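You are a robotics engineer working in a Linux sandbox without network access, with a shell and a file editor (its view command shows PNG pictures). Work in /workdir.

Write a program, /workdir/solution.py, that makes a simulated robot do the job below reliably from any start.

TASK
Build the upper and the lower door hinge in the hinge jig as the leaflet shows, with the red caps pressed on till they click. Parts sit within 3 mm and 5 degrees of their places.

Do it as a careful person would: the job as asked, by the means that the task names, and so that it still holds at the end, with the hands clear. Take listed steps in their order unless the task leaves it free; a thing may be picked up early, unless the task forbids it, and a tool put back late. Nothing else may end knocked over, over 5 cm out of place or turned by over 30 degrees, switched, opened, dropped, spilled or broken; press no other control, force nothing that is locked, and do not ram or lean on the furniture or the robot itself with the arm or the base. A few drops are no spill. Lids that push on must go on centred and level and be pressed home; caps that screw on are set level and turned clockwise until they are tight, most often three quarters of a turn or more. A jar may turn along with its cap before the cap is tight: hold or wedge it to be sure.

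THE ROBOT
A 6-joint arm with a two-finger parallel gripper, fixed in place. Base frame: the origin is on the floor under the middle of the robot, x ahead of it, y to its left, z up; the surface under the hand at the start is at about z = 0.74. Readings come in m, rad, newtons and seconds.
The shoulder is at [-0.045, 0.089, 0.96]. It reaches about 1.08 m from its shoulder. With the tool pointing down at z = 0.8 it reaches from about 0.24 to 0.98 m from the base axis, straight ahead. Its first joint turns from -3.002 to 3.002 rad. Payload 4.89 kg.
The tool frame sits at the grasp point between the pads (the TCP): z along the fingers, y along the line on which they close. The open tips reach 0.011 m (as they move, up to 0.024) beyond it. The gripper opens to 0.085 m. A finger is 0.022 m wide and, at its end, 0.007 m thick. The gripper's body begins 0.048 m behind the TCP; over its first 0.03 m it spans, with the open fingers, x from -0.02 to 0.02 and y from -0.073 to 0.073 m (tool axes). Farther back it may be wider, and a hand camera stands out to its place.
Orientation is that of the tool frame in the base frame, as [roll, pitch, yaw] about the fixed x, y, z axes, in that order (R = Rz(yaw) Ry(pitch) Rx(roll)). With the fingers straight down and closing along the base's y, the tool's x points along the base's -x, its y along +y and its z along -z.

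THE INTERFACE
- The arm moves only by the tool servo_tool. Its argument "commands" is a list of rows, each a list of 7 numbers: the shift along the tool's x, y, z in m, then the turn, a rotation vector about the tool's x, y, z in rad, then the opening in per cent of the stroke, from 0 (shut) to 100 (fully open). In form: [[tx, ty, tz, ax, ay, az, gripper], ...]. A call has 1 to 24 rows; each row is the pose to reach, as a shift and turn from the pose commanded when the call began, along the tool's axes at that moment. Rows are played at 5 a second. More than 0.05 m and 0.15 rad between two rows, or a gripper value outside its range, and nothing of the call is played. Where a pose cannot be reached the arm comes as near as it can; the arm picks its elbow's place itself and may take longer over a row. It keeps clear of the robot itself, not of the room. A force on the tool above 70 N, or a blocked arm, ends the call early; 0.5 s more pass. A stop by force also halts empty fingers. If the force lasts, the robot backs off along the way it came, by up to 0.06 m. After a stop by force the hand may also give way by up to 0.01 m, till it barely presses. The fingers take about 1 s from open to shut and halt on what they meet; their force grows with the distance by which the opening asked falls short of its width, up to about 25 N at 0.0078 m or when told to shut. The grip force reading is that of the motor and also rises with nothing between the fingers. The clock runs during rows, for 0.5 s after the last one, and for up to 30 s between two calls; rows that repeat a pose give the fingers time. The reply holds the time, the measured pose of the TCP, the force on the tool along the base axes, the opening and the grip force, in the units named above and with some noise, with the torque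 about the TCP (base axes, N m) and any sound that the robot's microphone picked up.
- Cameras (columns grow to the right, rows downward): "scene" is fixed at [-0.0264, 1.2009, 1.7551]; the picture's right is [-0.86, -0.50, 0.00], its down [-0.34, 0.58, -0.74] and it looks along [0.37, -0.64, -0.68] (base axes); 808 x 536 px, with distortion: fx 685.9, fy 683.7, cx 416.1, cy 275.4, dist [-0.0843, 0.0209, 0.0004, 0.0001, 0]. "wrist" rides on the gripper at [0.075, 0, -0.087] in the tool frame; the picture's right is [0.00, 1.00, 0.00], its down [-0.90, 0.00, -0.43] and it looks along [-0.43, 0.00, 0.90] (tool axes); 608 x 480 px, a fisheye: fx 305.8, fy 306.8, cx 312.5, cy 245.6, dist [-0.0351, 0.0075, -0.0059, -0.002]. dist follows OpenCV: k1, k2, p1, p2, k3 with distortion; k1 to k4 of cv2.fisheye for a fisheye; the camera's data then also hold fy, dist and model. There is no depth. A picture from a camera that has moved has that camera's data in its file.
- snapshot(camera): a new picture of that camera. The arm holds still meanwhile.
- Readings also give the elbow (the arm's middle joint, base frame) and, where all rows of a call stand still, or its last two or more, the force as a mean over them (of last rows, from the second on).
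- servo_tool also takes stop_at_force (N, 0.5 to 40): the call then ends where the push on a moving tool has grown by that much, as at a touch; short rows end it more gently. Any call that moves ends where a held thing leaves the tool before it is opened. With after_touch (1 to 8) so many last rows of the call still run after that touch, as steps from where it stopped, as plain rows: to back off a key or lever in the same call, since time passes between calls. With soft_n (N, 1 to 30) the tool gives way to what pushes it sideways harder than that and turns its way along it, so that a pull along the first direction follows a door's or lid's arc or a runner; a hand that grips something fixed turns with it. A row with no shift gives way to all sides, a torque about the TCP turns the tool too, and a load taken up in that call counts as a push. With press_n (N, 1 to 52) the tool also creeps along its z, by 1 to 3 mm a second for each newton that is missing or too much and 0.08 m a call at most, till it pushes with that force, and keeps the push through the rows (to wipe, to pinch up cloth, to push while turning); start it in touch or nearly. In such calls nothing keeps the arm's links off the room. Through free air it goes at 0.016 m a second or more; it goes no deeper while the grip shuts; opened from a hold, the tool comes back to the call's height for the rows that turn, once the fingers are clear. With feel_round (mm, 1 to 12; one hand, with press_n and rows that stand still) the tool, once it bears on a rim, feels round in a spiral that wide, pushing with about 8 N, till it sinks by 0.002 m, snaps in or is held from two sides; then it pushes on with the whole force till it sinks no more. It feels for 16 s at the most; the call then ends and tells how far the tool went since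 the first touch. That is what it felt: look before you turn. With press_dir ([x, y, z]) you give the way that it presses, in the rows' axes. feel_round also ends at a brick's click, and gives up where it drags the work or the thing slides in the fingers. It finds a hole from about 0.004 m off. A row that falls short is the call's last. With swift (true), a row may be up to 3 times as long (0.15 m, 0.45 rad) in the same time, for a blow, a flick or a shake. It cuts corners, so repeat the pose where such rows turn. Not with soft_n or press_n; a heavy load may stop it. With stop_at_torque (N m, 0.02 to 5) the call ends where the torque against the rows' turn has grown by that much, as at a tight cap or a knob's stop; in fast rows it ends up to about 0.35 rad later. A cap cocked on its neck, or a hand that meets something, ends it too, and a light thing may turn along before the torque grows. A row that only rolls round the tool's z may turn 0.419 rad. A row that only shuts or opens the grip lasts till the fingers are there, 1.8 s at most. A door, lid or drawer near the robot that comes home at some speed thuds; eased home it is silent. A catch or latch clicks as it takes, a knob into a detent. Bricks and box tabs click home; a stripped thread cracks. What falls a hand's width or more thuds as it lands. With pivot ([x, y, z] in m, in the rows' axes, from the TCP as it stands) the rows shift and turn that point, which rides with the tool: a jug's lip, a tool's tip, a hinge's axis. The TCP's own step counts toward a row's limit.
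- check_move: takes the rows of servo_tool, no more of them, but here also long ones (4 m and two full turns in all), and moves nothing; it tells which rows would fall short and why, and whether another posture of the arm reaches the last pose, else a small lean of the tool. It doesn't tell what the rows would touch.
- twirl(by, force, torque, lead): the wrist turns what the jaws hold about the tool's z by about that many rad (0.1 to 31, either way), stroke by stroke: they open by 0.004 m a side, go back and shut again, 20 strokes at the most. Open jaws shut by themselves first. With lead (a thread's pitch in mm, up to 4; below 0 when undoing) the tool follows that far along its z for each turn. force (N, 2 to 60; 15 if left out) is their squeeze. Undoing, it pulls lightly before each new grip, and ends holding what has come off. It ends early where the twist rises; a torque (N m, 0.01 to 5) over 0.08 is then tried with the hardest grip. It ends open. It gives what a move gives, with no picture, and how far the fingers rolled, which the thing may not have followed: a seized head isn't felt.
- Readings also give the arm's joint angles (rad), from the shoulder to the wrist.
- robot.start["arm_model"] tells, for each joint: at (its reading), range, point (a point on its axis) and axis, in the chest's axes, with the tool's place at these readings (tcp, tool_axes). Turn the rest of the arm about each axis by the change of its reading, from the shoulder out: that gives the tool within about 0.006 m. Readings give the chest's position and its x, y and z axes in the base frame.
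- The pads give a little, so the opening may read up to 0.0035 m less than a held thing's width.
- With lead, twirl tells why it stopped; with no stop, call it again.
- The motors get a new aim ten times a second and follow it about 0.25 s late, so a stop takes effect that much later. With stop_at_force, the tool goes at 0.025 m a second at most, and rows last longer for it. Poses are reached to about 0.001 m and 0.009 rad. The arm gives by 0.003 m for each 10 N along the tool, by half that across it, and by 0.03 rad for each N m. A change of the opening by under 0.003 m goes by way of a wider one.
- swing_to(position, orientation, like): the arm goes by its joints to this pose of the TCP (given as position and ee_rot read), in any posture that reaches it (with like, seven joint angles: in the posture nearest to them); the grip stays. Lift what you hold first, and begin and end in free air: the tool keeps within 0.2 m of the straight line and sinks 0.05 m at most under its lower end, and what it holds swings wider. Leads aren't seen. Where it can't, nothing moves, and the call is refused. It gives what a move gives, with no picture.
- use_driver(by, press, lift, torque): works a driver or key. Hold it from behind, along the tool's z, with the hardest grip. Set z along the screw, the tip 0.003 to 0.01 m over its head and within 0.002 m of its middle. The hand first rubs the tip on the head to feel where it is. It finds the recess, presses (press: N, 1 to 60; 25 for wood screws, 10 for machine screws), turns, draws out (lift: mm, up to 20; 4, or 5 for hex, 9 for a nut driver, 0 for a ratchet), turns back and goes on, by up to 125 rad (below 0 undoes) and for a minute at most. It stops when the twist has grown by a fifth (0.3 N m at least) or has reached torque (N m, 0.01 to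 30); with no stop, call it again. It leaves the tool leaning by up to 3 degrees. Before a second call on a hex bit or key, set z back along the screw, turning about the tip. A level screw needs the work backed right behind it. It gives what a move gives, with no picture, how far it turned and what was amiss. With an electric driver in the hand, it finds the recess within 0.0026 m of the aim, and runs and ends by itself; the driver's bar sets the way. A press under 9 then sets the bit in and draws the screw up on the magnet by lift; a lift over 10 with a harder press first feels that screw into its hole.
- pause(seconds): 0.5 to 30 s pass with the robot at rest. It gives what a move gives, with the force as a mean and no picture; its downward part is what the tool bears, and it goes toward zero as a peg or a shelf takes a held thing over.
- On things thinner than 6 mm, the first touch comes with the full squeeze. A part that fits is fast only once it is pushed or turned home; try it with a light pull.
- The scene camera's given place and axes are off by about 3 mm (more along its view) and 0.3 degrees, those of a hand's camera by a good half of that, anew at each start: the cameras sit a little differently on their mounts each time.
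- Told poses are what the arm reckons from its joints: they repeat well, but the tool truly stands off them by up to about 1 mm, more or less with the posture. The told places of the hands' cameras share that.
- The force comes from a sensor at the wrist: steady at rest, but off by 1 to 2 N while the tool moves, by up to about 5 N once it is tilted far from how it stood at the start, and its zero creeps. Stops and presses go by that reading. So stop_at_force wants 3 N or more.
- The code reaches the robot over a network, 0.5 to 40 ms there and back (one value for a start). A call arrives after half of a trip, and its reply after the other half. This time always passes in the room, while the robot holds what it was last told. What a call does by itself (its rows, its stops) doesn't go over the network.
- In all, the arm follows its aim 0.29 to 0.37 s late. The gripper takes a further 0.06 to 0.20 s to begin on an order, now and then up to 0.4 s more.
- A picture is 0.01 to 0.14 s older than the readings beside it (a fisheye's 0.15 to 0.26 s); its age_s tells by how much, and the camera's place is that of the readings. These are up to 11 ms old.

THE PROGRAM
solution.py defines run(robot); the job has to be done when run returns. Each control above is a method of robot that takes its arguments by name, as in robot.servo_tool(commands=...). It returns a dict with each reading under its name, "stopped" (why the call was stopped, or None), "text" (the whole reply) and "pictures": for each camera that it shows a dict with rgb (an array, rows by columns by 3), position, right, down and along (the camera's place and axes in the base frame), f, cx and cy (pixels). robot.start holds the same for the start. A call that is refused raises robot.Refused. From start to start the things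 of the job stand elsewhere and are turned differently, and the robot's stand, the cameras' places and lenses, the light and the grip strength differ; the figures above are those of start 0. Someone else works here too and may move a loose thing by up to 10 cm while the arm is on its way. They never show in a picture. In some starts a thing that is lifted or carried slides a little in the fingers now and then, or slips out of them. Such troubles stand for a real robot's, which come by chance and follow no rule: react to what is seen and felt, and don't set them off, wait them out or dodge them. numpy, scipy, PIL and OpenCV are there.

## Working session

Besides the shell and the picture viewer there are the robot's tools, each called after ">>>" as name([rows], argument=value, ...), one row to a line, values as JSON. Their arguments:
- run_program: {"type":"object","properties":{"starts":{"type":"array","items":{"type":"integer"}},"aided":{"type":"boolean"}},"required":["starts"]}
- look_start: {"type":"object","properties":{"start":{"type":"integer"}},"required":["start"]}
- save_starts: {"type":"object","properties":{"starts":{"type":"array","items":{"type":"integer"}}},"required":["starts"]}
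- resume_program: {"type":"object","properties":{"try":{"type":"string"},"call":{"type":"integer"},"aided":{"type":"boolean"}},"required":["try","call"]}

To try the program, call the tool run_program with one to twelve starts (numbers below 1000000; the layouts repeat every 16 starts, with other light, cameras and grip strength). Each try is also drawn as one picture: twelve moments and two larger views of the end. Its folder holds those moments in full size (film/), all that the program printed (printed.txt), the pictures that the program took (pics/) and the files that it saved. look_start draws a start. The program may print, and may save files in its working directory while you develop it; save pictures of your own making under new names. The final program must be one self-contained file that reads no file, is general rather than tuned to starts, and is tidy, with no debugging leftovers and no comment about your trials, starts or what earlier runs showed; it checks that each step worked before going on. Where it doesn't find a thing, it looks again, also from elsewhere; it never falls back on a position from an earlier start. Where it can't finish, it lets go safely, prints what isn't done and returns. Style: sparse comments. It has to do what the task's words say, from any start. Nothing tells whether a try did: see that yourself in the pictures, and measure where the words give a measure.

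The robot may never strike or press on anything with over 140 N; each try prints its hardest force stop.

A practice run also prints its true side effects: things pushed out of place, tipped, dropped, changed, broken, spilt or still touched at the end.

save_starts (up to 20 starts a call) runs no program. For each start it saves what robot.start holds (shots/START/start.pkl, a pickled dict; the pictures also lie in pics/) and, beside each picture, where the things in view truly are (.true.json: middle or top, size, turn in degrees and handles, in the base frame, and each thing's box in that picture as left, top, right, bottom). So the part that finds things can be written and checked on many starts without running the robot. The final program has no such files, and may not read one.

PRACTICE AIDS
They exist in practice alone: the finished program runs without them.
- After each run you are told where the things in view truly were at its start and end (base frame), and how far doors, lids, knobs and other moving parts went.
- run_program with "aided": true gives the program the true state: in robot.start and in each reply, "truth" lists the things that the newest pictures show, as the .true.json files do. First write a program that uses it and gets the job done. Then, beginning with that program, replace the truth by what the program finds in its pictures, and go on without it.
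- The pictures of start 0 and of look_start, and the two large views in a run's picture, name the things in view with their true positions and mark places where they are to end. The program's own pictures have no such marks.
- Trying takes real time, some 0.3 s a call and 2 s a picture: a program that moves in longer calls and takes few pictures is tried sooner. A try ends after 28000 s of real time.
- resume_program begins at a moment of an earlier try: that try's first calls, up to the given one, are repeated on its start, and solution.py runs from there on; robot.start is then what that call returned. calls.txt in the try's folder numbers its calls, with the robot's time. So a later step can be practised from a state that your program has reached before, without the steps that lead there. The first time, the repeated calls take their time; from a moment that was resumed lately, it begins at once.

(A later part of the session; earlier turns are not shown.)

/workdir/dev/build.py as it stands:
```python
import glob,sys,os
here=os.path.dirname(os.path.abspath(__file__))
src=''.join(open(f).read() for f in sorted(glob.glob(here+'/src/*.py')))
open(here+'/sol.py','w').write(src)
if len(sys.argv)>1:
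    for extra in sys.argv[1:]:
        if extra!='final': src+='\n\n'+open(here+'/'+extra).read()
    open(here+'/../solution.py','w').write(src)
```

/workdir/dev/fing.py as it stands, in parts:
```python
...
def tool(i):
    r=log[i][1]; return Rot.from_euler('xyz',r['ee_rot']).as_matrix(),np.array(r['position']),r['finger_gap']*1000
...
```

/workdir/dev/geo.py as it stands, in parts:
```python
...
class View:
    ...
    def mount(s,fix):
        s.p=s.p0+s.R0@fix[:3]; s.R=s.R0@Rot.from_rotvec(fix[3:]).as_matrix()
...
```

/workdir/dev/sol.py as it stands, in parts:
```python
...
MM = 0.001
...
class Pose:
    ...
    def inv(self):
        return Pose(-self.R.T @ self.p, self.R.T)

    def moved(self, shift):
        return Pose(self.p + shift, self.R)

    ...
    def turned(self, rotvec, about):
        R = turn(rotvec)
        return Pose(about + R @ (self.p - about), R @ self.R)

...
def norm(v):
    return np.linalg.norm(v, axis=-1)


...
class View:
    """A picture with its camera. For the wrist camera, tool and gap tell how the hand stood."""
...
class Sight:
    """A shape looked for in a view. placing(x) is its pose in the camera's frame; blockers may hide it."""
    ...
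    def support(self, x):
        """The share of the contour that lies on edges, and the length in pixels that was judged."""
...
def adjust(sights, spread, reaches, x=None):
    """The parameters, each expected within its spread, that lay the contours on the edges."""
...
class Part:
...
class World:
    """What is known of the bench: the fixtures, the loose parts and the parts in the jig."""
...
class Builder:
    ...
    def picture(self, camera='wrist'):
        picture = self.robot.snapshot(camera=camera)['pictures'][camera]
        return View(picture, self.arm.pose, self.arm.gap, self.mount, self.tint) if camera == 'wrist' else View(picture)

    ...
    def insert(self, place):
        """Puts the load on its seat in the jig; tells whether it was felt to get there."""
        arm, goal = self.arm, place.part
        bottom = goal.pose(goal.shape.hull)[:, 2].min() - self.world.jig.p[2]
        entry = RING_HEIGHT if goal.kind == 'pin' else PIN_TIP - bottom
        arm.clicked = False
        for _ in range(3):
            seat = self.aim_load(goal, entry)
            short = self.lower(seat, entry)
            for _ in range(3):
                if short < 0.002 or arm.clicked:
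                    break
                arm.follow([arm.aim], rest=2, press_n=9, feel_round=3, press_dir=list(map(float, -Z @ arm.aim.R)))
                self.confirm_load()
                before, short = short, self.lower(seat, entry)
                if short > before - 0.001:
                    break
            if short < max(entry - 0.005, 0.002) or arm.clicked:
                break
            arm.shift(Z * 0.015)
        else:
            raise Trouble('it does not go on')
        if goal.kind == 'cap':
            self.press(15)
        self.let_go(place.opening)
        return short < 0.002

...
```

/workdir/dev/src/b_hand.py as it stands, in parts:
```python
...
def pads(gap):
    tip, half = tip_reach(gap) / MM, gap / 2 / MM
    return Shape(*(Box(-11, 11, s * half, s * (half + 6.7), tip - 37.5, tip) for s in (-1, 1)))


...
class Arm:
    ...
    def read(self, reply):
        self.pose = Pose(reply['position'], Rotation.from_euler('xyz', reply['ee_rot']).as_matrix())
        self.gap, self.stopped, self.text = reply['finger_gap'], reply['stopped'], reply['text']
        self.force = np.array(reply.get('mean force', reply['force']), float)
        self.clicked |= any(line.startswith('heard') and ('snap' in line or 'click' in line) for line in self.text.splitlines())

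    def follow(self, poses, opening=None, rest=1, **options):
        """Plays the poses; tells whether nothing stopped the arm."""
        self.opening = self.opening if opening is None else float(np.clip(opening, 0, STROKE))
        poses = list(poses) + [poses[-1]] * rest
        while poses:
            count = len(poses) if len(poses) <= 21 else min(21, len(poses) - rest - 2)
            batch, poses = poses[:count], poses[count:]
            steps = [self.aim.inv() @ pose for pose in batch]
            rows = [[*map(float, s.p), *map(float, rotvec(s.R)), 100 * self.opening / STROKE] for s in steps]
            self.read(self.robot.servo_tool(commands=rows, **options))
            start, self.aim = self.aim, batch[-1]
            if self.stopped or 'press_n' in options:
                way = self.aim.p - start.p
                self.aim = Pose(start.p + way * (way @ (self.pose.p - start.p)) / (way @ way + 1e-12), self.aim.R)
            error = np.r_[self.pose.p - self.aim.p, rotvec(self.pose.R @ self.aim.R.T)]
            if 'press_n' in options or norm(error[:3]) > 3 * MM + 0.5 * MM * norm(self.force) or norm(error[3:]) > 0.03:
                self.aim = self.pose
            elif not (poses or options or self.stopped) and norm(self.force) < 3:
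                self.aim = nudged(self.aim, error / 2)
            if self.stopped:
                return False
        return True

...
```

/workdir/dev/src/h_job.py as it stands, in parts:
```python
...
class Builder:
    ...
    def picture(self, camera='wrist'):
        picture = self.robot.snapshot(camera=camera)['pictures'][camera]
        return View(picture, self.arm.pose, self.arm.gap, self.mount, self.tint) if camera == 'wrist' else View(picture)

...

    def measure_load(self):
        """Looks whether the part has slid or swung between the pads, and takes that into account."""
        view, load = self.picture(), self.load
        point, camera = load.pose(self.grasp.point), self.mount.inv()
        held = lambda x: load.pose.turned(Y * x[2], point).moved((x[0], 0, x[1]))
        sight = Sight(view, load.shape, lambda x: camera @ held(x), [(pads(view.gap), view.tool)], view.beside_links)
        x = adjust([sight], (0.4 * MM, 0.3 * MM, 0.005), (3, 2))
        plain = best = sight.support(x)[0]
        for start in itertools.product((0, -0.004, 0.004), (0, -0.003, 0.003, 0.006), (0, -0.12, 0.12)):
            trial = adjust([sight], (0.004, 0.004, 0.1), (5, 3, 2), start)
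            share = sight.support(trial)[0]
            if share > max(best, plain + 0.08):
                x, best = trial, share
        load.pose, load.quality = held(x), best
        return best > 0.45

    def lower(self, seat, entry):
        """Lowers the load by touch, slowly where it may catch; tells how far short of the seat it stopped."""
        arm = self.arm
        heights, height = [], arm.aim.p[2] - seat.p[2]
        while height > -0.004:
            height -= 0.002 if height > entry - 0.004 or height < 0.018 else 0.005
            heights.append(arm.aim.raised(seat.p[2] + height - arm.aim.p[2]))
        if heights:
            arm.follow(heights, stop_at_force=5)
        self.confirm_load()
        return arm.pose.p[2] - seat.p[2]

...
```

```bash
cd /workdir/dev; cat t12.py; cat t1.py; cat t8.py | head -40; ls ../runs
```

```text
from t1 import *
import time
log=pickle.load(open('../runs/005_start0/log.pkl','rb'))
M=MOUNT@Pose(np.array([1.65,2.35,-2.1])*MM)
class B(Builder):
    def __init__(s): s.mount=M
    def picture(s): return s.v
b=B(); W=b.world=World(flat(.58042,.2725,.7546,np.radians(-90.04))); G=list(goals(W.jig)); ims=[]
spec={'pin':(10,48,0),'sbr':(56,16,40),'lbr':(56,16,60),'bush':(14,6,0),'sleaf':(48,16,40),'lleaf':(48,16,60),'top':(24,12.5,0),'washer':(26,.5,0),'cap':(22,3,0)}
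for n,(name,goal,ledge) in enumerate(G):
    tag,p,R,gap,snap=log[3*n]; w,tz,L=spec[tag]
    b.v=View(snap['pictures']['wrist'],Pose(p,R),gap,M)
    lie=RESTS[goal.kind][goal.rest]
    tool=Pose((0,L*MM,tz*MM+tip_reach(w*MM)),looking_down(np.pi/2))
    held=tool.inv()@Pose(lie.p*Z,lie.R)
    b.load=Part(goal.kind,goal.rest,held); b.grasp=Grasp(held.inv(),w*MM,held.inv()(Z*.015),0)
    t=time.time(); b.measure_load(); pt=b.grasp.point
    print(name,((b.load.pose(pt)-held(pt))*1e3).round(1),f'{np.degrees(rotvec(b.load.pose.R@held.R.T)[1]):.1f}deg q{b.load.quality:.2f} {time.time()-t:.1f}s',end='   ')
    ims.append(overlay(b.v,[(goal.shape,b.v.tool@b.load.pose,(255,0,255))],90,2))
    tag,p,R,gap,snap=log[3*n+2]; b.v=View(snap['pictures']['wrist'],Pose(p,R),gap,M)
    h=b.check_seat(goal); print('seat',h and round(h*1e3,1)); W.built.append(goal)
save('a.png',sheet(ims,5))
from sol import *
import pickle
def tool_of(r): return Pose(r['position'],Rotation.from_euler('xyz',r['ee_rot']).as_matrix())
def save(n,im): cv2.imwrite('/workdir/tmp/'+n,np.ascontiguousarray(im[...,::-1]))
if __name__=='__main__':
    log,_=pickle.load(open('../runs/003_start0/log.pkl','rb'))
    M=MOUNT@Pose(np.array([1.72,2.39,-1.9])*MM)
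    out=[]
    for i in (3,41,43,46):
        v=View(log[i][2]['pictures']['wrist'],tool_of(log[i][1]),log[i][1]['finger_gap'],M)
        im=((v.rgb/255.)**.6*255).astype(np.uint8); e=grow(~v.open,1)&v.open; im[e]=(255,0,255); out.append(im[::-1,::-1])
    rows=[np.hstack(out[:3])]
    for s,c in ((8,'wrist'),(12,'scene')):
        d=pickle.load(open(f'../shots/{s}/start.pkl','rb')); v=View(d['pictures'][c],tool_of(d) if c=='wrist' else None)
        def cm(a,lo,hi): return cv2.applyColorMap((ramp(a,lo,hi)*255).astype(np.uint8),cv2.COLORMAP_TURBO)[...,::-1]
        rows.append(np.hstack([x[-480:,100:708] if c=='scene' else x[::-1,::-1] for x in (cm(v.red,-.2,.8),cm(v.blue,-1.2,.6),cm(v.light,-1.2,.8))]))
    save('a.png',np.vstack(rows))
def overlay(v,items,crop=None,sc=3,flip=True):
    """items: (shape,pose,colour)"""
    uvs=[]
    for sh,po,col in items:
        P,T,rim=sh.contour(po.inv()(v.pose.p)); uvs.append(v.project(po(P)))
    if crop is None: x=y=0; w,h=v.size
    else:
        c=(uvs[0].min(0)+uvs[0].max(0))/2; x,y,w,h=int(c[0]-crop),int(c[1]-crop),2*crop,2*crop
    im=cv2.warpAffine(v.rgb,np.array([[sc,0,(-x+.5)*sc-.5],[0,sc,(-y+.5)*sc-.5]],float),(int(w*sc),int(h*sc)),flags=cv2.INTER_CUBIC)
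    im=((im/255.)**.75*255).astype(np.uint8)
    for uv,(_,_,col) in zip(uvs,items):
        q=((uv-[x,y]+.5)*sc-.5).round().astype(int); q=q[(q>=0).all(1)&(q<im.shape[1::-1]).all(1)]
        im[q[:,1],q[:,0]]=col
    return np.ascontiguousarray(im[::-1,::-1] if flip and v.fisheye else im)
def label(im,t,at=(3,14)): cv2.putText(im,t,at,0,.45,(255,255,0),1,cv2.LINE_AA); return im
def sheet(ims,n):
    h=max(i.shape[0] for i in ims); w=max(i.shape[1] for i in ims)
    ims=[np.pad(i,((0,h-i.shape[0]),(0,w-i.shape[1]),(0,0))) for i in ims]; ims=ims+[ims[0]*0]*(-len(ims)%n)
    return np.vstack([np.hstack(ims[i:i+n]) for i in range(0,len(ims),n)])
def ps(P): return f'({P.p[0]*1e3:.1f},{P.p[1]*1e3:.1f},{P.p[2]*1e3:.1f}) yaw {np.degrees(P.yaw):.1f} tilt {np.degrees(np.arccos(np.clip(P.R[2,2],-1,1))):.1f}'
from t1 import *
import json
# colour statistics of parts in start wrist pictures
def truth_pose(x):
    kind={'hinge pin':'pin','flanged bush':'bush','nylon washer':'washer','red locking cap':'cap'}.get(x['name'],x['name'].replace('hinge ',''))
    if kind not in SHAPES: return None,None
    R=turn(Z*np.radians(x['yaw']))@turn(X*np.radians(x['tilt']))
    return kind,Pose(np.array(x['centre'])-R@SHAPES[kind].middle,R)
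if __name__=='__main__':
    rows={}
    ims=[]
    for s in range(16):
        d=pickle.load(open(f'../shots/{s}/start.pkl','rb')); v=View(d['pictures']['wrist'],tool_of(d))
        T=json.load(open(f'../shots/{s}/pics/000_wrist.true.json'))['things']
        for x in T:
            k,P=truth_pose(x)
            if k is None or x['tilt'] not in (0,180): continue
            if norm(P.p-v.pose.p)>0.52: continue
            P,q=refine([v],SHAPES[k],P,(.004,.004,.0001,.001,.001,.02),(5,4,3,2))
            m=v.silhouette(SHAPES[k],P)>0
            if (m&v.open).sum()<.95*m.sum(): continue
            m=cv2.erode(m.astype(np.uint8),np.ones((2,2)))>0
            rows.setdefault(k.split()[-1],[]).append((s,q,*[np.percentile(a[m],(15,50,85)).round(2) for a in (v.red,v.blue,v.light)]))
            ims.append((k.split()[-1],label(overlay(v,[(SHAPES[k],P,(255,0,255))],26,3),f'{s} {q:.2f}')))
    for k,r in rows.items():
        print(k)
        for x in r[::max(1,len(r)//9)]: print('  ',x[0],round(x[1],2),*x[2:])
    ims.sort(key=lambda a:a[0]); save('a.png',sheet([i for _,i in ims],12))
002_start0
003_start0
004_start0
005_start0
```

```bash
cd /workdir/dev; python - <<'E'
import re
s=open('src/h_job.py').read()
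old=s[s.index("    def measure_load(self):"):s.index("    def lower(self, seat, entry):")]
new='''    def measure_load(self):
        """Looks whether the part has slid down or swung between the pads, and takes that into account."""
        view, load = self.picture(), self.load
        point, camera, down = load.pose(self.grasp.point), self.mount.inv(), -Z @ view.tool.R * (1, 0, 1)
        held = lambda x: load.pose.turned(Y * x[2], point).moved(np.cross(Y, down) * x[0] + down * x[1])
        sight = Sight(view, load.shape, lambda x: camera @ held(x), [(pads(view.gap), view.tool)], view.beside_links)
        x = adjust([sight], (0.3 * MM, 0.3 * MM, 0.005), (3, 2))
        plain = best = sight.support(x)[0]
        for slide, swing in itertools.product((0, 0.003, 0.006, 0.009), (0, -0.12, 0.12)):
            trial = adjust([sight], (0.15 * MM, 0.004, 0.1), (5, 3, 2), (0, slide, swing))
            share = sight.support(trial)[0]
            if share > max(best, plain + 0.08):
                x, best = trial, share
        load.pose, load.quality = held(x), best
        return best > 0.45

'''
s=s.replace(old,new); open('src/h_job.py','w').write(s)
E
python build.py spy.py; python t12.py
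```

```text
pin of the upper hinge [-0.4  0.  -0. ] -0.4deg q0.75 0.1s   seat 0.5
pin of the lower hinge [0.1 0.  0.3] -0.3deg q0.71 0.1s   seat 0.1
bracket of the upper hinge [-0.1  0.   0.1] -0.3deg q0.57 0.1s   seat 1.0
bracket of the lower hinge [-0.   0.   1.2] 3.7deg q0.68 0.1s   seat 0.3
bush of the upper hinge [-0.4  0.  -0.1] -0.0deg q0.59 0.1s   seat -0.2
bush of the lower hinge [0.1 0.  0. ] 0.0deg q0.13 0.1s   seat None
leaf of the upper hinge [ 0.1  0.  -0.9] -0.4deg q0.62 0.1s   seat -1.5
leaf of the lower hinge [ 0.4  0.  -0.6] -0.2deg q0.62 0.1s   seat -1.7
top bush of the upper hinge [-0.  -0.   0.3] -0.1deg q0.75 0.1s   seat -0.0
top bush of the lower hinge [-0.4  0.  -0. ] -0.1deg q0.78 0.1s   seat -1.7
washer of the upper hinge [-0.7  0.   0. ] 0.1deg q0.76 0.1s   seat 0.1
washer of the lower hinge [-0.2  0.   0.2] 0.1deg q0.68 0.1s   seat -2.3
cap of the upper hinge [-0.7  0.  -0.2] -0.1deg q0.82 0.1s   seat -0.9
cap of the lower hinge [-0.3  0.   0.1] -0.2deg q0.76 0.1s   seat -0.3
```

>>> run_program(starts=[0], aided=true)

```text
start 0: the program ran to its end; ended at 808 s after 331 calls; force stops 0; side effects: none; picture: runs/006_start0/film.png
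truly, at the start (base frame, m): hinge pin middle [0.499, 0.728, 0.777], turned -43.0 degrees; short hinge bracket middle [0.581, -0.184, 0.76], turned 66.0 degrees; short hinge leaf middle [0.447, 0.091, 0.758], turned -147.0 degrees; flanged bush middle [0.4, 0.445, 0.748], turned 130.0 degrees; flanged bush middle [0.575, 0.523, 0.758], turned -92.0 degrees; nylon washer middle [0.643, 0.625, 0.761], turned -92.0 degrees; hinge pin middle [0.355, 0.508, 0.777], turned -76.0 degrees; long hinge bracket middle [0.645, -0.048, 0.76], turned -31.0 degrees; long hinge leaf middle [0.347, -0.055, 0.758], turned 30.0 degrees; flanged bush middle [0.482, 0.608, 0.748], turned 30.0 degrees; flanged bush middle [0.573, 0.471, 0.758], turned -92.0 degrees; nylon washer middle [0.641, 0.573, 0.761], turned -92.0 degrees; red locking cap middle [0.37, 0.357, 0.748], turned -172.0 degrees; red locking cap middle [0.483, 0.406, 0.748], turned -97.0 degrees
truly, at the end (base frame, m): hinge pin middle [0.555, 0.229, 0.764], turned -136.0 degrees; short hinge bracket middle [0.595, 0.34, 0.78], turned -89.0 degrees; short hinge leaf middle [0.447, 0.091, 0.758], turned -147.0 degrees; flanged bush middle [0.58, 0.34, 0.788], turned 112.0 degrees; flanged bush middle [0.575, 0.523, 0.758], turned -92.0 degrees; nylon washer middle [0.643, 0.625, 0.761], turned -92.0 degrees; hinge pin middle [0.58, 0.34, 0.791], turned -103.0 degrees; long hinge bracket middle [0.609, 0.205, 0.788], turned -90.0 degrees; long hinge leaf middle [0.347, -0.055, 0.758], turned 30.0 degrees; flanged bush middle [0.582, 0.205, 0.801], turned -1.0 degrees; flanged bush middle [0.573, 0.471, 0.758], turned -92.0 degrees; nylon washer middle [0.641, 0.573, 0.761], turned -92.0 degrees; red locking cap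 middle [0.37, 0.357, 0.748], turned -172.0 degrees; red locking cap middle [0.483, 0.406, 0.748], turned -97.0 degrees; peg board middle [0.64, 0.547, 0.753], turned -92.0 degrees; blue tilt wedge middle [0.56, 0.837, 0.79], turned -90.0 degrees
```

```bash
cd /workdir; grep -v '^\s*$' runs/006_start0/printed.txt | cut -c1-220
```

```text
[  0     0s] find_jig [(593.1,284.7,754.0) y-90.0 t0.0, 0.4491] 
[  0     0s] find_jig [(608.6,101.5,754.0) y91.3 t0.0, 0.1113] 
[  0     0s] find_board [(655.1,553.0,740.0) y-91.4 t0.0, 0.9887] 
[  0     0s] find_leaflet [(739.4,201.3,740.0) y-89.9 t0.0, 0.8656] 
[  2     4s] find_jig [(579.7,274.9,754.0) y-90.0 t0.0, 0.6239] 
[  8    15s] calibrate (580.6,272.5,754.7) y-90.0 t0.1 [ 1.4  2.4 -2.2] [ 0.2  1.6 -1.2] q0.88 
[ 21    37s] find_board [(640.3,546.2,740.7) y-93.2 t0.0, 0.4913] 
[ 21    37s] find_leaflet [(720.5,197.8,740.7) y-89.9 t0.0, 0.3906] 
[ 21    37s] survey 
      bush/0 (483.0,608.3,748.6) y-0.0 t0.0 q0.74 d0.30
      bush/1 (575.0,522.4,758.6) y180.0 t180.0 q0.62 d0.33
      bush/1 (583.6,523.2,758.7) y180.0 t180.0 q0.51 d0.32
      bush/1 (573.5,470.9,758.7) y-180.0 t180.0 q0.68 d0.38
      bush/0 (400.6,445.4,748.6) y0.0 t0.0 q0.71 d0.34
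      cap/0 (483.3,405.9,748.7) y-0.0 t0.0 q0.81 d0.34
      cap/2 (370.4,357.0,751.9) y99.3 t88.7 q0.57 d0.29
      long bracket/0 (644.9,-48.7,760.4) y-31.3 t0.0 q0.87 d0.37
      long bracket/0 (591.1,-188.4,760.3) y66.5 t0.1 q0.94 d0.38
      long leaf/0 (347.8,-54.9,758.5) y30.2 t0.0 q0.63 d0.29
      pin/0 (499.0,728.2,777.7) y-0.0 t0.0 q0.64 d0.38
      pin/0 (355.7,508.2,777.6) y-0.0 t0.0 q0.89 d0.37
      short leaf/0 (446.4,92.1,758.3) y-147.6 t0.0 q0.78 d0.34
      washer/0 (640.1,624.1,752.7) y-0.0 t0.0 q0.91 d0.29
      washer/0 (638.5,570.6,752.7) y-0.0 t0.0 q0.91 d0.30
      washer/0 (699.4,-21.6,742.7) y-0.0 t0.0 q0.59 d0.29 <15.8s>
[ 23    55s] seek pin/0 (355.9,508.4,777.4) y-0.0 t0.0 q0.67 
[ 29    64s] take plan c0.00 w10 pick (355.9,508.4,811.3) y-150.0 t180.0 o24 jig (580.6,340.0,825.6) y180.0 t179.9 gap 9.9 
[ 31    68s] in hand [-0.1  0.  -0.1] 0.0deg q0.70
[ 33    70s] lower short -0.6 off [-0.   0.4] f[0.1 0.7 0.3] 
[ 36    74s] check_seat -0.3 
[ 36    74s] fit === DONE pin 
[ 38    77s] seek pin/0 (499.7,727.5,777.4) y0.0 t0.0 q0.70 
[ 44    87s] take plan c0.00 w10 pick (499.7,727.5,811.3) y-135.0 t180.0 o24 jig (580.6,205.0,825.5) y180.0 t179.9 gap 9.9 
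[ 46    91s] in hand [-0.  0. -0.] 0.0deg q0.73
[ 48    94s] lower short -0.5 off [0.5 0.6] f[-0.2  0.   0.7] 
[ 51    98s] check_seat 0.5 
[ 51    98s] fit === DONE pin 
[ 63   116s] find_board [(640.8,544.1,740.7) y-92.4 t0.0, 0.3737] 
[ 63   116s] find_leaflet [(720.3,198.7,740.7) y-90.0 t0.0, 0.2134] 
[ 63   116s] survey 
      bush/0 (400.7,445.0,748.5) y0.0 t0.0 q0.73 d0.27
      bush/0 (482.9,608.9,748.6) y0.0 t0.0 q0.69 d0.28
      bush/1 (575.0,522.4,758.7) y-180.0 t180.0 q0.64 d0.32
      bush/1 (573.4,470.6,758.6) y180.0 t180.0 q0.66 d0.32
      cap/0 (483.5,406.1,748.6) y0.0 t0.0 q0.70 d0.27
      cap/0 (370.5,357.2,748.6) y-0.0 t0.0 q0.88 d0.33
      long leaf/0 (348.2,-55.1,758.5) y30.5 t0.0 q0.74 d0.29
      short bracket/0 (582.2,-184.5,760.3) y66.3 t0.0 q0.88 d0.28
      short bracket/0 (638.9,-56.3,760.6) y-24.7 t0.0 q0.67 d0.31
      short leaf/0 (447.2,91.2,758.3) y-147.1 t0.0 q0.68 d0.26
      washer/0 (699.4,-21.6,742.7) y-0.0 t0.0 q0.59 d0.29
      washer/0 (637.1,629.8,752.7) y0.0 t0.0 q0.71 d0.32
      washer/0 (635.6,575.6,752.7) y0.0 t0.0 q0.66 d0.30 <21.0s>
[ 72   168s] seek short bracket/0 (582.1,-184.4,760.7) y66.6 t0.0 q0.71 <36.5s>
[ 78   183s] take plan c0.66 w28 pick (595.7,-190.2,765.7) y156.6 t180.0 o42 SPOT (335.4,572.6,765.5) y180.0 t180.0 gap 28.9 
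[ 81   190s] in hand [0.4 0.  8.5] -8.5deg q0.43
[ 83   194s] lower short -5.7 off [ 0.1 -0.2] f[0.3 0.9 0.4] 
[ 88   204s] seek short bracket/0 (321.5,573.1,760.9) y90.1 t0.0 q0.75 
[ 94   213s] take plan c0.15 w56 pick (292.3,573.0,777.4) y0.1 t180.0 o70 jig (624.6,340.0,796.7) y180.0 t179.9 gap 55.9 
[ 97   219s] in hand [ 0.6  0.  -0.7] -0.1deg q0.55
[ 99   225s] lower short 2.7 off [-0.3 -0.5] f[ 0.   0.1 -2.6] 
[100   240s]    STOP stopped in row 3: it sank and bears again, or is held from two sides; the commanded pose is now the measured o [0.626, 0.3409, 0.7982] [-1.0, -0.1, 0.5]
[101   242s] lower short 2.1 off [0.5 0.8] f[ 0.2  0.4 -2.3] 
[104   245s] check_seat 0.6 
[104   245s] fit === DONE short bracket <42.8s>
[106   249s] seek long bracket/0 (645.3,-48.2,760.5) y-31.8 t0.0 q0.74 <2.1s>
[112   258s] take plan c0.08 w56 pick (666.0,-14.9,777.0) y-121.8 t180.0 o70 jig (644.5,205.0,796.6) y180.0 t179.9 gap 55.9 
[114   261s] in hand [-0.1  0.  -0.1] -0.7deg q0.64
[116   267s] lower short 7.0 off [ 0.7 -0.1] f[ 0.4  0.2 -2.5] 
[117   271s]    STOP stopped in row 3: it sank and bears again, or is held from two sides; the commanded pose is now the measured o [0.6485, 0.2053, 0.7958] [-0.1, 1.0, -2.0]
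[118   272s] lower short -0.5 off [3.9 0.3] f[-0.1  0.8 -2.4] 
[121   275s] check_seat 2.4 
[121   275s] fit === DONE long bracket <2.6s>
[123   279s] seek bush/0 (400.7,444.8,748.4) y0.0 t0.0 q0.92 
[129   288s] take plan c0.00 w14 pick (400.7,444.8,769.5) y-165.0 t180.0 o28 jig (580.6,340.0,809.5) y180.0 t179.9 gap 13.5 
[131   290s] in hand [0.  0.  0.2] -4.2deg q0.69
[133   295s] lower short -0.5 off [-0.3 -0.1] f[-0.2  0.9  0.4] 
[136   299s] check_seat -1.1 
[136   299s] fit === DONE bush 
[138   302s] seek bush/0 (482.7,608.6,748.2) y-0.0 t0.0 q0.96 <2.4s>
[144   313s] take plan c0.01 w14 pick (482.7,608.6,769.3) y-150.0 t180.0 o28 jig (580.6,205.0,809.4) y180.0 t179.9 gap 13.3 
[146   316s] in hand [-0.4  0.   0. ] 0.1deg q0.69
[148   320s] lower short 14.8 off [-0.9 -0.1] f[0.1 0.8 0.7] 
[150   338s] lower short 14.5 off [ 1.2 -0.4] f[0.4 0.7 1.7] 
[153   342s] check_seat 14.0 
[170   370s] find_board [(639.9,544.0,740.7) y-94.3 t0.0, 0.3434] 
[170   370s] find_leaflet [(722.5,197.2,740.7) y-90.7 t0.0, 0.2191] 
[170   370s] survey 
      bush/1 (573.3,471.9,758.6) y-180.0 t180.0 q0.69 d0.24
      bush/1 (575.0,523.3,758.5) y-180.0 t180.0 q0.63 d0.22
      cap/0 (483.6,405.7,748.6) y0.0 t0.0 q0.74 d0.22
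      cap/0 (370.4,357.1,748.6) y0.0 t0.0 q0.66 d0.25
      long leaf/0 (347.9,-54.9,758.0) y30.5 t0.0 q0.84 d0.28
      pin/1 (321.4,-57.5,748.7) y-31.8 t95.2 q0.66 d0.37
      pin/1 (676.7,619.8,758.8) y168.5 t95.1 q0.66 d0.24
      pin/1 (342.7,-91.5,748.6) y36.6 t95.4 q0.53 d0.40
      short leaf/0 (446.5,90.5,758.3) y-147.6 t0.0 q0.65 d0.26
      washer/0 (639.5,568.1,752.7) y-0.0 t0.0 q0.79 d0.28
      washer/0 (641.2,622.1,752.7) y-0.0 t0.0 q0.89 d0.26 <13.3s>
[172   385s] seek bush/1 (573.1,470.7,758.3) y180.0 t180.0 q0.85 <18.1s>
[188   415s] find_board [(642.1,544.7,740.7) y-91.1 t0.0, 0.5384] 
[188   415s] find_leaflet [(721.6,197.9,740.7) y-90.1 t0.0, 0.3980] 
[188   415s] survey 
      bush/1 (573.1,470.7,758.3) y180.0 t180.0 q0.85 d0.18
      bush/0 (556.5,448.2,748.7) y0.0 t0.0 q0.51 d0.60
      bush/0 (632.5,418.2,748.7) y-0.0 t0.0 q0.61 d0.60
      bush/1 (574.5,523.0,758.7) y-180.0 t180.0 q0.77 d0.41
      cap/0 (483.3,406.0,748.7) y0.0 t0.0 q0.83 d0.34
      cap/2 (370.4,356.7,751.4) y100.7 t91.9 q0.62 d0.29
      long leaf/0 (347.9,-54.8,758.5) y30.3 t0.0 q0.67 d0.29
      pin/1 (321.4,-57.5,748.7) y-31.8 t95.2 q0.66 d0.37
      pin/1 (676.7,619.8,758.8) y168.5 t95.1 q0.66 d0.24
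      pin/1 (342.7,-91.5,748.6) y36.6 t95.4 q0.53 d0.40
      pin/1 (622.0,572.4,756.3) y-29.6 t99.0 q0.60 d0.29
      short leaf/0 (446.5,90.5,758.3) y-147.6 t0.0 q0.65 d0.26
      washer/0 (644.7,577.9,752.8) y-0.0 t0.0 q0.78 d0.24
      washer/0 (640.2,624.4,752.7) y-0.0 t0.0 q0.90 d0.29 <15.9s>
[192   438s] seek bush/1 (573.6,470.6,758.3) y-180.0 t180.0 q0.82 <23.4s>
[208   469s] find_board [(639.6,544.9,740.7) y-92.1 t0.0, 0.3661] 
[208   469s] find_leaflet [(720.6,199.9,740.7) y-89.9 t0.0, 0.2111] 
[208   469s] survey 
      bush/1 (573.6,470.6,758.3) y-180.0 t180.0 q0.82 d0.19
      bush/1 (575.0,522.8,758.3) y180.0 t180.0 q0.74 d0.19
      bush/2 (666.6,399.3,750.3) y99.9 t112.5 q0.61 d0.63
      cap/0 (483.5,406.5,748.6) y0.0 t0.0 q0.66 d0.27
      cap/0 (370.6,357.0,748.6) y0.0 t0.0 q0.88 d0.32
      long leaf/0 (348.0,-55.3,758.4) y30.6 t0.0 q0.77 d0.29
      pin/1 (321.4,-57.5,748.7) y-31.8 t95.2 q0.66 d0.37
      pin/1 (676.7,619.8,758.8) y168.5 t95.1 q0.66 d0.24
      pin/1 (342.7,-91.5,748.6) y36.6 t95.4 q0.53 d0.40
      pin/1 (749.2,605.2,758.2) y87.6 t96.0 q0.57 d0.28
      short leaf/0 (447.5,91.3,758.3) y-147.9 t0.0 q0.70 d0.26
      washer/0 (636.9,630.2,752.7) y0.0 t0.0 q0.72 d0.32
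      washer/0 (635.4,576.2,752.7) y0.0 t0.0 q0.73 d0.30 <23.4s>
[210   494s] seek bush/1 (573.8,471.1,758.2) y-180.0 t180.0 q0.87 <28.1s>
[227   527s] find_board [(641.4,545.4,740.7) y-93.7 t0.0, 0.3538] 
[227   527s] find_leaflet [(721.5,197.3,740.7) y-90.0 t0.0, 0.2194] 
[227   527s] survey 
      bush/1 (573.8,471.1,758.2) y-180.0 t180.0 q0.87 d0.19
      bush/1 (575.3,523.3,758.3) y-180.0 t180.0 q0.72 d0.19
      cap/0 (483.6,406.5,748.7) y0.0 t0.0 q0.80 d0.29
      cap/0 (370.2,357.7,748.7) y0.0 t0.0 q0.63 d0.25
      long leaf/0 (347.7,-54.9,758.0) y30.4 t0.0 q0.87 d0.28
      pin/1 (321.4,-57.5,748.7) y-31.8 t95.2 q0.66 d0.37
      pin/1 (676.7,619.8,758.8) y168.5 t95.1 q0.66 d0.24
      pin/1 (343.6,-90.4,748.7) y37.6 t95.2 q0.50 d0.40
      short leaf/0 (446.8,90.2,758.4) y-147.2 t0.0 q0.64 d0.26
      washer/0 (639.3,567.9,752.7) y-0.0 t0.0 q0.75 d0.28
      washer/0 (640.9,621.7,752.7) y-0.0 t0.0 q0.87 d0.26 <16.0s>
[229   545s] seek bush/1 (573.2,470.9,758.3) y180.0 t180.0 q0.86 <21.7s>
[252   592s] find_board [(642.4,545.6,740.7) y-91.3 t0.0, 0.5253] 
[252   592s] find_leaflet [(721.2,196.4,740.7) y-90.1 t0.0, 0.3966] 
[252   592s] survey 
      bush/1 (573.5,470.9,758.4) y-180.0 t180.0 q0.66 d0.20
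      bush/1 (575.2,522.7,758.3) y-180.0 t180.0 q0.78 d0.19
      bush/0 (562.5,450.1,748.7) y0.0 t0.0 q0.59 d0.60
      bush/0 (634.3,419.3,748.7) y-0.0 t0.0 q0.66 d0.60
      bush/1 (719.6,440.9,748.7) y180.0 t180.0 q0.52 d0.47
      cap/0 (483.3,405.7,748.7) y-0.0 t0.0 q0.79 d0.34
      cap/2 (370.4,356.4,751.5) y100.8 t91.5 q0.62 d0.29
      long leaf/0 (347.9,-54.9,758.4) y30.1 t0.0 q0.66 d0.29
      pin/1 (321.4,-57.5,748.7) y-31.8 t95.2 q0.66 d0.37
      pin/1 (676.7,619.8,758.8) y168.5 t95.1 q0.66 d0.24
      pin/1 (343.6,-90.4,748.7) y37.6 t95.2 q0.50 d0.40
      pin/1 (1035.1,703.7,748.7) y-93.6 t95.1 q0.60 d0.42
      pin/1 (1035.6,636.0,748.1) y97.8 t96.1 q0.62 d0.42
      short leaf/0 (446.8,90.2,758.4) y-147.2 t0.0 q0.64 d0.26
      washer/0 (644.9,574.9,753.0) y-0.0 t0.0 q0.88 d0.22
      washer/0 (639.9,624.7,752.7) y-0.0 t0.0 q0.91 d0.29 <13.7s>
[256   612s] seek bush/1 (573.9,470.7,758.3) y-180.0 t180.0 q0.85 <26.3s>
[272   642s] find_board [(639.4,544.6,740.7) y-92.4 t0.0, 0.3641] 
[272   642s] find_leaflet [(720.4,199.5,740.7) y-89.9 t0.0, 0.2133] 
[272   642s] survey 
      bush/1 (573.9,470.7,758.3) y-180.0 t180.0 q0.85 d0.19
      bush/1 (575.2,523.0,758.3) y180.0 t180.0 q0.71 d0.19
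      cap/0 (483.4,406.1,748.6) y0.0 t0.0 q0.68 d0.27
      cap/0 (370.4,357.5,748.6) y0.0 t0.0 q0.88 d0.33
      long leaf/0 (348.3,-55.2,758.4) y30.4 t0.0 q0.74 d0.29
      pin/1 (321.4,-57.5,748.7) y-31.8 t95.2 q0.66 d0.37
      pin/1 (676.7,619.8,758.8) y168.5 t95.1 q0.66 d0.24
      pin/1 (343.6,-90.4,748.7) y37.6 t95.2 q0.50 d0.40
      pin/1 (1035.1,703.7,748.7) y-93.6 t95.1 q0.60 d0.42
      pin/1 (1035.6,636.0,748.1) y97.8 t96.1 q0.62 d0.42
      pin/1 (749.1,604.1,758.2) y87.6 t96.0 q0.57 d0.27
      short leaf/0 (447.0,91.4,758.3) y-147.5 t0.0 q0.70 d0.26
      washer/0 (636.7,630.0,752.7) y0.0 t0.0 q0.75 d0.32
      washer/0 (635.2,575.9,752.7) y0.0 t0.0 q0.76 d0.30 <17.3s>
[274   662s] seek bush/1 (573.6,470.8,758.3) y180.0 t180.0 q0.83 <21.3s>
[291   693s] find_board [(639.8,544.9,740.7) y-93.5 t0.0, 0.3508] 
[291   693s] find_leaflet [(721.4,196.5,740.7) y-90.1 t0.0, 0.2169] 
[291   693s] survey 
      bush/1 (573.6,470.8,758.3) y180.0 t180.0 q0.83 d0.19
      bush/1 (575.1,523.2,758.3) y180.0 t180.0 q0.70 d0.19
      cap/0 (483.9,406.0,748.6) y-0.0 t0.0 q0.78 d0.29
      cap/0 (370.6,357.2,748.6) y0.0 t0.0 q0.65 d0.25
      long leaf/0 (348.0,-54.6,758.1) y30.4 t0.0 q0.85 d0.28
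      pin/1 (321.4,-57.5,748.7) y-31.8 t95.2 q0.66 d0.37
      pin/1 (676.7,619.8,758.8) y168.5 t95.1 q0.66 d0.24
      pin/1 (1035.1,703.7,748.7) y-93.6 t95.1 q0.60 d0.42
      pin/1 (1035.6,636.0,748.1) y97.8 t96.1 q0.62 d0.42
      pin/1 (344.8,-89.9,748.6) y38.2 t95.4 q0.55 d0.40
      short leaf/0 (446.9,90.3,758.4) y-147.5 t0.0 q0.64 d0.26
      washer/0 (639.4,567.9,752.7) y-0.0 t0.0 q0.75 d0.28
      washer/0 (641.1,621.7,752.7) y-0.0 t0.0 q0.87 d0.26 <11.8s>
[293   707s] seek bush/1 (573.4,471.1,758.3) y-180.0 t180.0 q0.86 <16.4s>
[309   736s] find_board [(642.8,545.8,740.7) y-92.0 t0.0, 0.5418] 
[309   736s] find_leaflet [(720.8,198.0,740.7) y-90.1 t0.0, 0.3972] 
[309   736s] survey 
      bush/1 (573.4,471.1,758.3) y-180.0 t180.0 q0.86 d0.19
      bush/0 (560.1,450.3,748.7) y0.0 t0.0 q0.53 d0.60
      bush/0 (634.3,419.5,748.7) y-0.0 t0.0 q0.56 d0.60
      bush/1 (574.3,522.9,758.7) y-180.0 t180.0 q0.77 d0.41
      cap/0 (482.9,405.8,748.7) y-0.0 t0.0 q0.79 d0.34
      cap/2 (370.0,357.1,751.8) y100.3 t88.9 q0.57 d0.29
      long leaf/0 (348.1,-54.7,758.5) y30.3 t0.0 q0.63 d0.30
      pin/1 (321.4,-57.5,748.7) y-31.8 t95.2 q0.66 d0.37
      pin/1 (676.7,619.8,758.8) y168.5 t95.1 q0.66 d0.24
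      pin/1 (1035.1,703.7,748.7) y-93.6 t95.1 q0.60 d0.42
      pin/1 (1035.6,636.0,748.1) y97.8 t96.1 q0.62 d0.42
      pin/1 (344.8,-89.9,748.6) y38.2 t95.4 q0.55 d0.40
      short leaf/0 (446.9,90.3,758.4) y-147.5 t0.0 q0.64 d0.26
      washer/0 (645.1,578.4,752.8) y-0.0 t0.0 q0.79 d0.24
      washer/0 (640.1,624.2,752.7) y-0.0 t0.0 q0.93 d0.29 <11.7s>
[313   754s] seek bush/1 (573.6,471.0,758.3) y-180.0 t180.0 q0.84 <18.2s>
[329   784s] find_board [(641.6,543.9,740.7) y-92.1 t0.0, 0.3725] 
[329   784s] find_leaflet [(720.5,199.3,740.7) y-89.8 t0.0, 0.2105] 
[329   784s] survey 
      bush/1 (573.6,471.0,758.3) y-180.0 t180.0 q0.84 d0.19
      bush/1 (574.9,523.3,758.3) y180.0 t180.0 q0.71 d0.19
      bush/2 (666.0,402.0,750.3) y100.2 t112.5 q0.56 d0.63
      cap/0 (483.5,406.1,748.6) y0.0 t0.0 q0.67 d0.27
      cap/0 (370.7,356.8,748.6) y0.0 t0.0 q0.88 d0.33
      long leaf/0 (348.1,-54.8,758.4) y30.5 t0.0 q0.74 d0.29
      pin/1 (321.4,-57.5,748.7) y-31.8 t95.2 q0.66 d0.37
      pin/1 (676.7,619.8,758.8) y168.5 t95.1 q0.66 d0.24
      pin/1 (1035.1,703.7,748.7) y-93.6 t95.1 q0.60 d0.42
      pin/1 (1035.6,636.0,748.1) y97.8 t96.1 q0.62 d0.42
      pin/1 (344.8,-89.9,748.6) y38.2 t95.4 q0.55 d0.40
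      pin/1 (749.0,604.2,758.3) y87.7 t95.8 q0.60 d0.27
      short leaf/0 (447.5,91.0,758.3) y-147.4 t0.0 q0.70 d0.26
      washer/0 (637.1,629.8,752.7) y0.0 t0.0 q0.65 d0.32
      washer/0 (635.4,575.9,752.7) y0.0 t0.0 q0.67 d0.30 <21.6s>
[331   808s] seek bush/1 (573.5,470.6,758.3) y-180.0 t180.0 q0.86 <25.8s>
[331   808s] TROUBLE in fit the hand cannot get at it
Stopped at the bush of the lower hinge: the hand cannot get at it. Not done: bush of the lower hinge, leaf of the upper hinge, leaf of the lower hinge, top bush of the upper hinge, top bush of the lower hinge, washer of 
[331   808s] cpu 268
```

View /workdir/runs/006_start0/film.png

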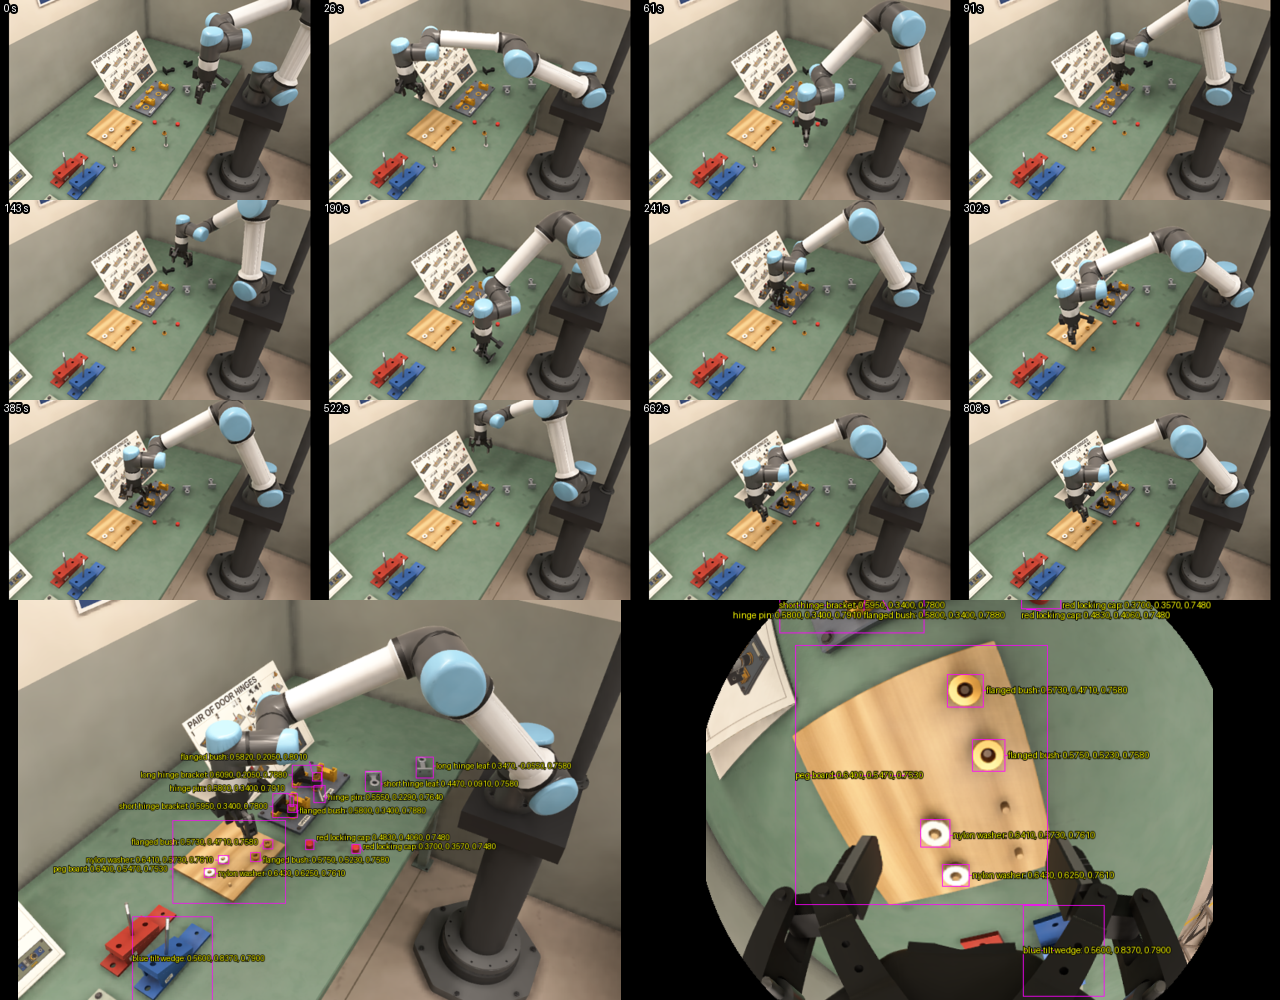

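```bash
cd /workdir/dev; cat > lg.py <<'E'
"""lg.py RUN a b : calls with force, gap, truth of things near the tool"""
from t1 import *
import sys,glob
def load(run):
    d=glob.glob(f'/workdir/runs/{int(run):03d}_*')[0] if str(run).isdigit() else glob.glob(f'/workdir/runs/{run}*')[0]
    return d,*pickle.load(open(d+'/log.pkl','rb'))
def restore(d,st,log):
    import json
    from PIL import Image
    pic=dict(log[st['call']-1][2]['pictures'][st['cam']]); pic['rgb']=np.array(Image.open(f"{d}/pics/{st['call']:03d}_{st['cam']}.png"))
    v=View(pic,Pose(*st['tool']),st['gap'],Pose(*st['mount']),st['tint']) if st['cam']=='wrist' else View(pic)
    w=None
    if st['world']:
        W=st['world']; w=World(Pose(*W['jig'])); w.board=W['board'] and Pose(*W['board']); w.leaflet=W['leaflet'] and Pose(*W['leaflet'])
        for k in('loose','built'): setattr(w,k,[Part(a,b,Pose(p,R),q,di) for a,b,p,R,q,di in W[k]])
    return v,w
if __name__=='__main__':
    d,log,views,start=load(sys.argv[1]); a,b=int(sys.argv[2]),int(sys.argv[3]); near=float(sys.argv[4]) if len(sys.argv)>4 else .08
    by={v['call']:v['by'] for v in views}; p=np.zeros(3)
    for i in range(a,b+1):
        n,k,r=log[i-1]
        if n=='snapshot':
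            print(i,'snap',by.get(i),'|','; '.join(f"{t['name'].replace('hinge ','')} {np.round(np.array(t['centre'])*1e3).astype(int)} y{t['yaw']:.0f} t{t['tilt']:.0f}" for t in r.get('truth',[]) if 'centre' in t and norm(np.array(t['centre'][:2])-p[:2])<near))
        else:
            p=np.array(r['position'])
            print(i,f"t{r['t']:.0f} rows{len(k.get('commands',[]))}",{a:b for a,b in k.items() if a not in('commands','press_dir')} or '',(p*1e3).round(1),np.degrees(r['ee_rot']).round(1),'f',r['force'],f"gap {r['finger_gap']*1e3:.1f}",(r['stopped'] or '')[:50],r.get('heard',''))
E
python lg.py 6 45 51; python lg.py 6 95 121 .16
```

```text
45 t91 rows20  [579.9 204.9 847.1] [-1.798e+02 -1.000e-01 -1.799e+02] f [-0.1, 0.0, -0.4] gap 9.9  
46 snap measure_load | pin [579 205 812] y-88 t0
47 t93 rows2  [580.8 205.6 833.3] [-1.798e+02 -1.000e-01 -1.799e+02] f [-0.2, -0.3, -0.1] gap 9.9  
48 t94 rows7 {'stop_at_force': 5} [581.  205.6 825.6] [-1.798e+02 -1.000e-01 -1.799e+02] f [-0.2, 0.0, 0.7] gap 9.9 stopped in row 6: the force on the tool changed by 
49 t96 rows3  [581.  205.6 825.6] [-1.798e+02 -1.000e-01 -1.799e+02] f [-0.3, 0.1, 0.4] gap 23.7  
50 t98 rows5  [580.2 205.2 869.8] [-1.798e+02 -1.000e-01 -1.799e+02] f [0.3, 0.2, 0.1] gap 23.7  
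51 snap check_seat | pin [580 205 791] y-88 t0
95 t218 rows21  [591.1 380.3 882.2] [-179.7    0.3 -157.8] f [0.3, 0.4, -3.1] gap 55.9  
96 t219 rows5  [624.2 339.  882.1] [ 179.9    0.2 -180. ] f [0.0, 0.6, -2.9] gap 55.9  
97 snap measure_load | pin [557 228 762] y-142 t95; short bracket [595 339 863] y-90 t0; pin [579 340 791] y-106 t0; flanged bush [573 471 758] y-92 t180; red locking cap [483 406 748] y-97 t0
98 t220 rows2  [625.3 339.8 867.9] [ 179.9    0.2 -179.9] f [-0.1, 0.1, -2.6] gap 55.9  
99 t225 rows21 {'stop_at_force': 5} [625.2 339.5 798.8] [ 1.799e+02  1.000e-01 -1.800e+02] f [0.0, 0.1, -2.6] gap 55.9 stopped in row 21: the force on the tool changed b 
100 t240 rows3 {'press_n': 9, 'feel_round': 3} [626.  340.9 798.2] [-179.7   -0.9 -177.7] f [-1.0, -0.1, 0.5] gap 55.9 stopped in row 3: it sank and bears again, or is h 
101 t242 rows5 {'stop_at_force': 5} [626.  340.8 798.2] [-179.6   -1.  -177.8] f [0.2, 0.4, -2.3] gap 55.9 stopped in row 3: the force on the tool changed by 
102 t243 rows3  [626.  340.8 798.2] [-179.6   -1.  -177.7] f [-0.1, 0.2, 0.0] gap 70.5  
103 t245 rows5  [625.7 340.7 862.3] [-179.6   -1.  -177.7] f [-0.1, 0.3, -0.2] gap 70.5  
104 snap check_seat | pin [557 228 762] y-142 t95; short bracket [595 340 780] y-89 t0; pin [580 340 791] y-103 t0; flanged bush [573 471 758] y-92 t180; red locking cap [483 406 748] y-97 t0
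105 t249 rows10  [685.1  15.2 862.7] [ 1.798e+02  1.000e-01 -1.218e+02] f [-0.5, 0.2, -0.3] gap 85.3  
106 snap look_at | long bracket [645 -48 760] y-31 t0
107 t251 rows4  [666.  -15.5 816.3] [-1.799e+02 -1.000e-01 -1.218e+02] f [-0.1, 0.4, -0.3] gap 70.5  
108 snap take | long bracket [645 -48 760] y-31 t0
109 t252 rows2  [666.1 -13.9 807. ] [ 1.800e+02 -1.000e-01 -1.218e+02] f [0.2, 0.1, 0.2] gap 70.5  
110 t255 rows2 {'stop_at_force': 6} [666.5 -14.9 775.4] [ 1.800e+02 -1.000e-01 -1.223e+02] f [-0.2, 0.6, -0.1] gap 70.5  
111 t256 rows3  [666.5 -14.8 775.5] [ 1.800e+02 -1.000e-01 -1.223e+02] f [0.3, 0.5, 0.0] gap 55.9  
112 t258 rows7  [666.6 -15.1 881.6] [ 180.     0.  -122.3] f [0.2, 0.3, -3.3] gap 55.9  
113 t261 rows10  [644.6 205.1 881.9] [-1.799e+02  1.000e-01  1.799e+02] f [0.2, 0.2, -3.0] gap 55.9  
114 snap measure_load | pin [557 228 762] y-142 t95; short bracket [595 340 780] y-89 t0; pin [580 340 791] y-103 t0; long bracket [605 205 866] y-90 t0
115 t262 rows2  [644.8 204.8 868.1] [179.9  -0.5 180. ] f [-0.1, 0.7, -3.0] gap 55.9  
116 t267 rows21 {'stop_at_force': 5} [645.3 204.9 803.3] [179.9  -0.5 179.9] f [0.4, 0.2, -2.5] gap 55.9 stopped in row 20: the force on the tool changed b 
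117 t271 rows3 {'press_n': 9, 'feel_round': 3} [648.5 205.3 795.8] [-179.8   -3.   179.7] f [-0.1, 1.0, -2.0] gap 55.9 stopped in row 3: it sank and bears again, or is h 
118 t272 rows3 {'stop_at_force': 5} [648.5 205.3 795.8] [-179.8   -3.   179.7] f [-0.1, 0.8, -2.4] gap 55.9 stopped in row 3: the force on the tool changed by 
119 t274 rows3  [648.5 205.3 795.8] [-179.8   -3.   179.7] f [-0.2, 0.4, 0.0] gap 70.5  
120 t275 rows5  [648.6 205.3 862.1] [-179.7   -3.   179.7] f [-0.4, 0.5, -0.1] gap 70.7  
121 snap check_seat | pin [555 229 763] y-141 t94; short bracket [595 340 780] y-89 t0; pin [580 340 791] y-103 t0; long bracket [609 205 788] y-90 t12
```

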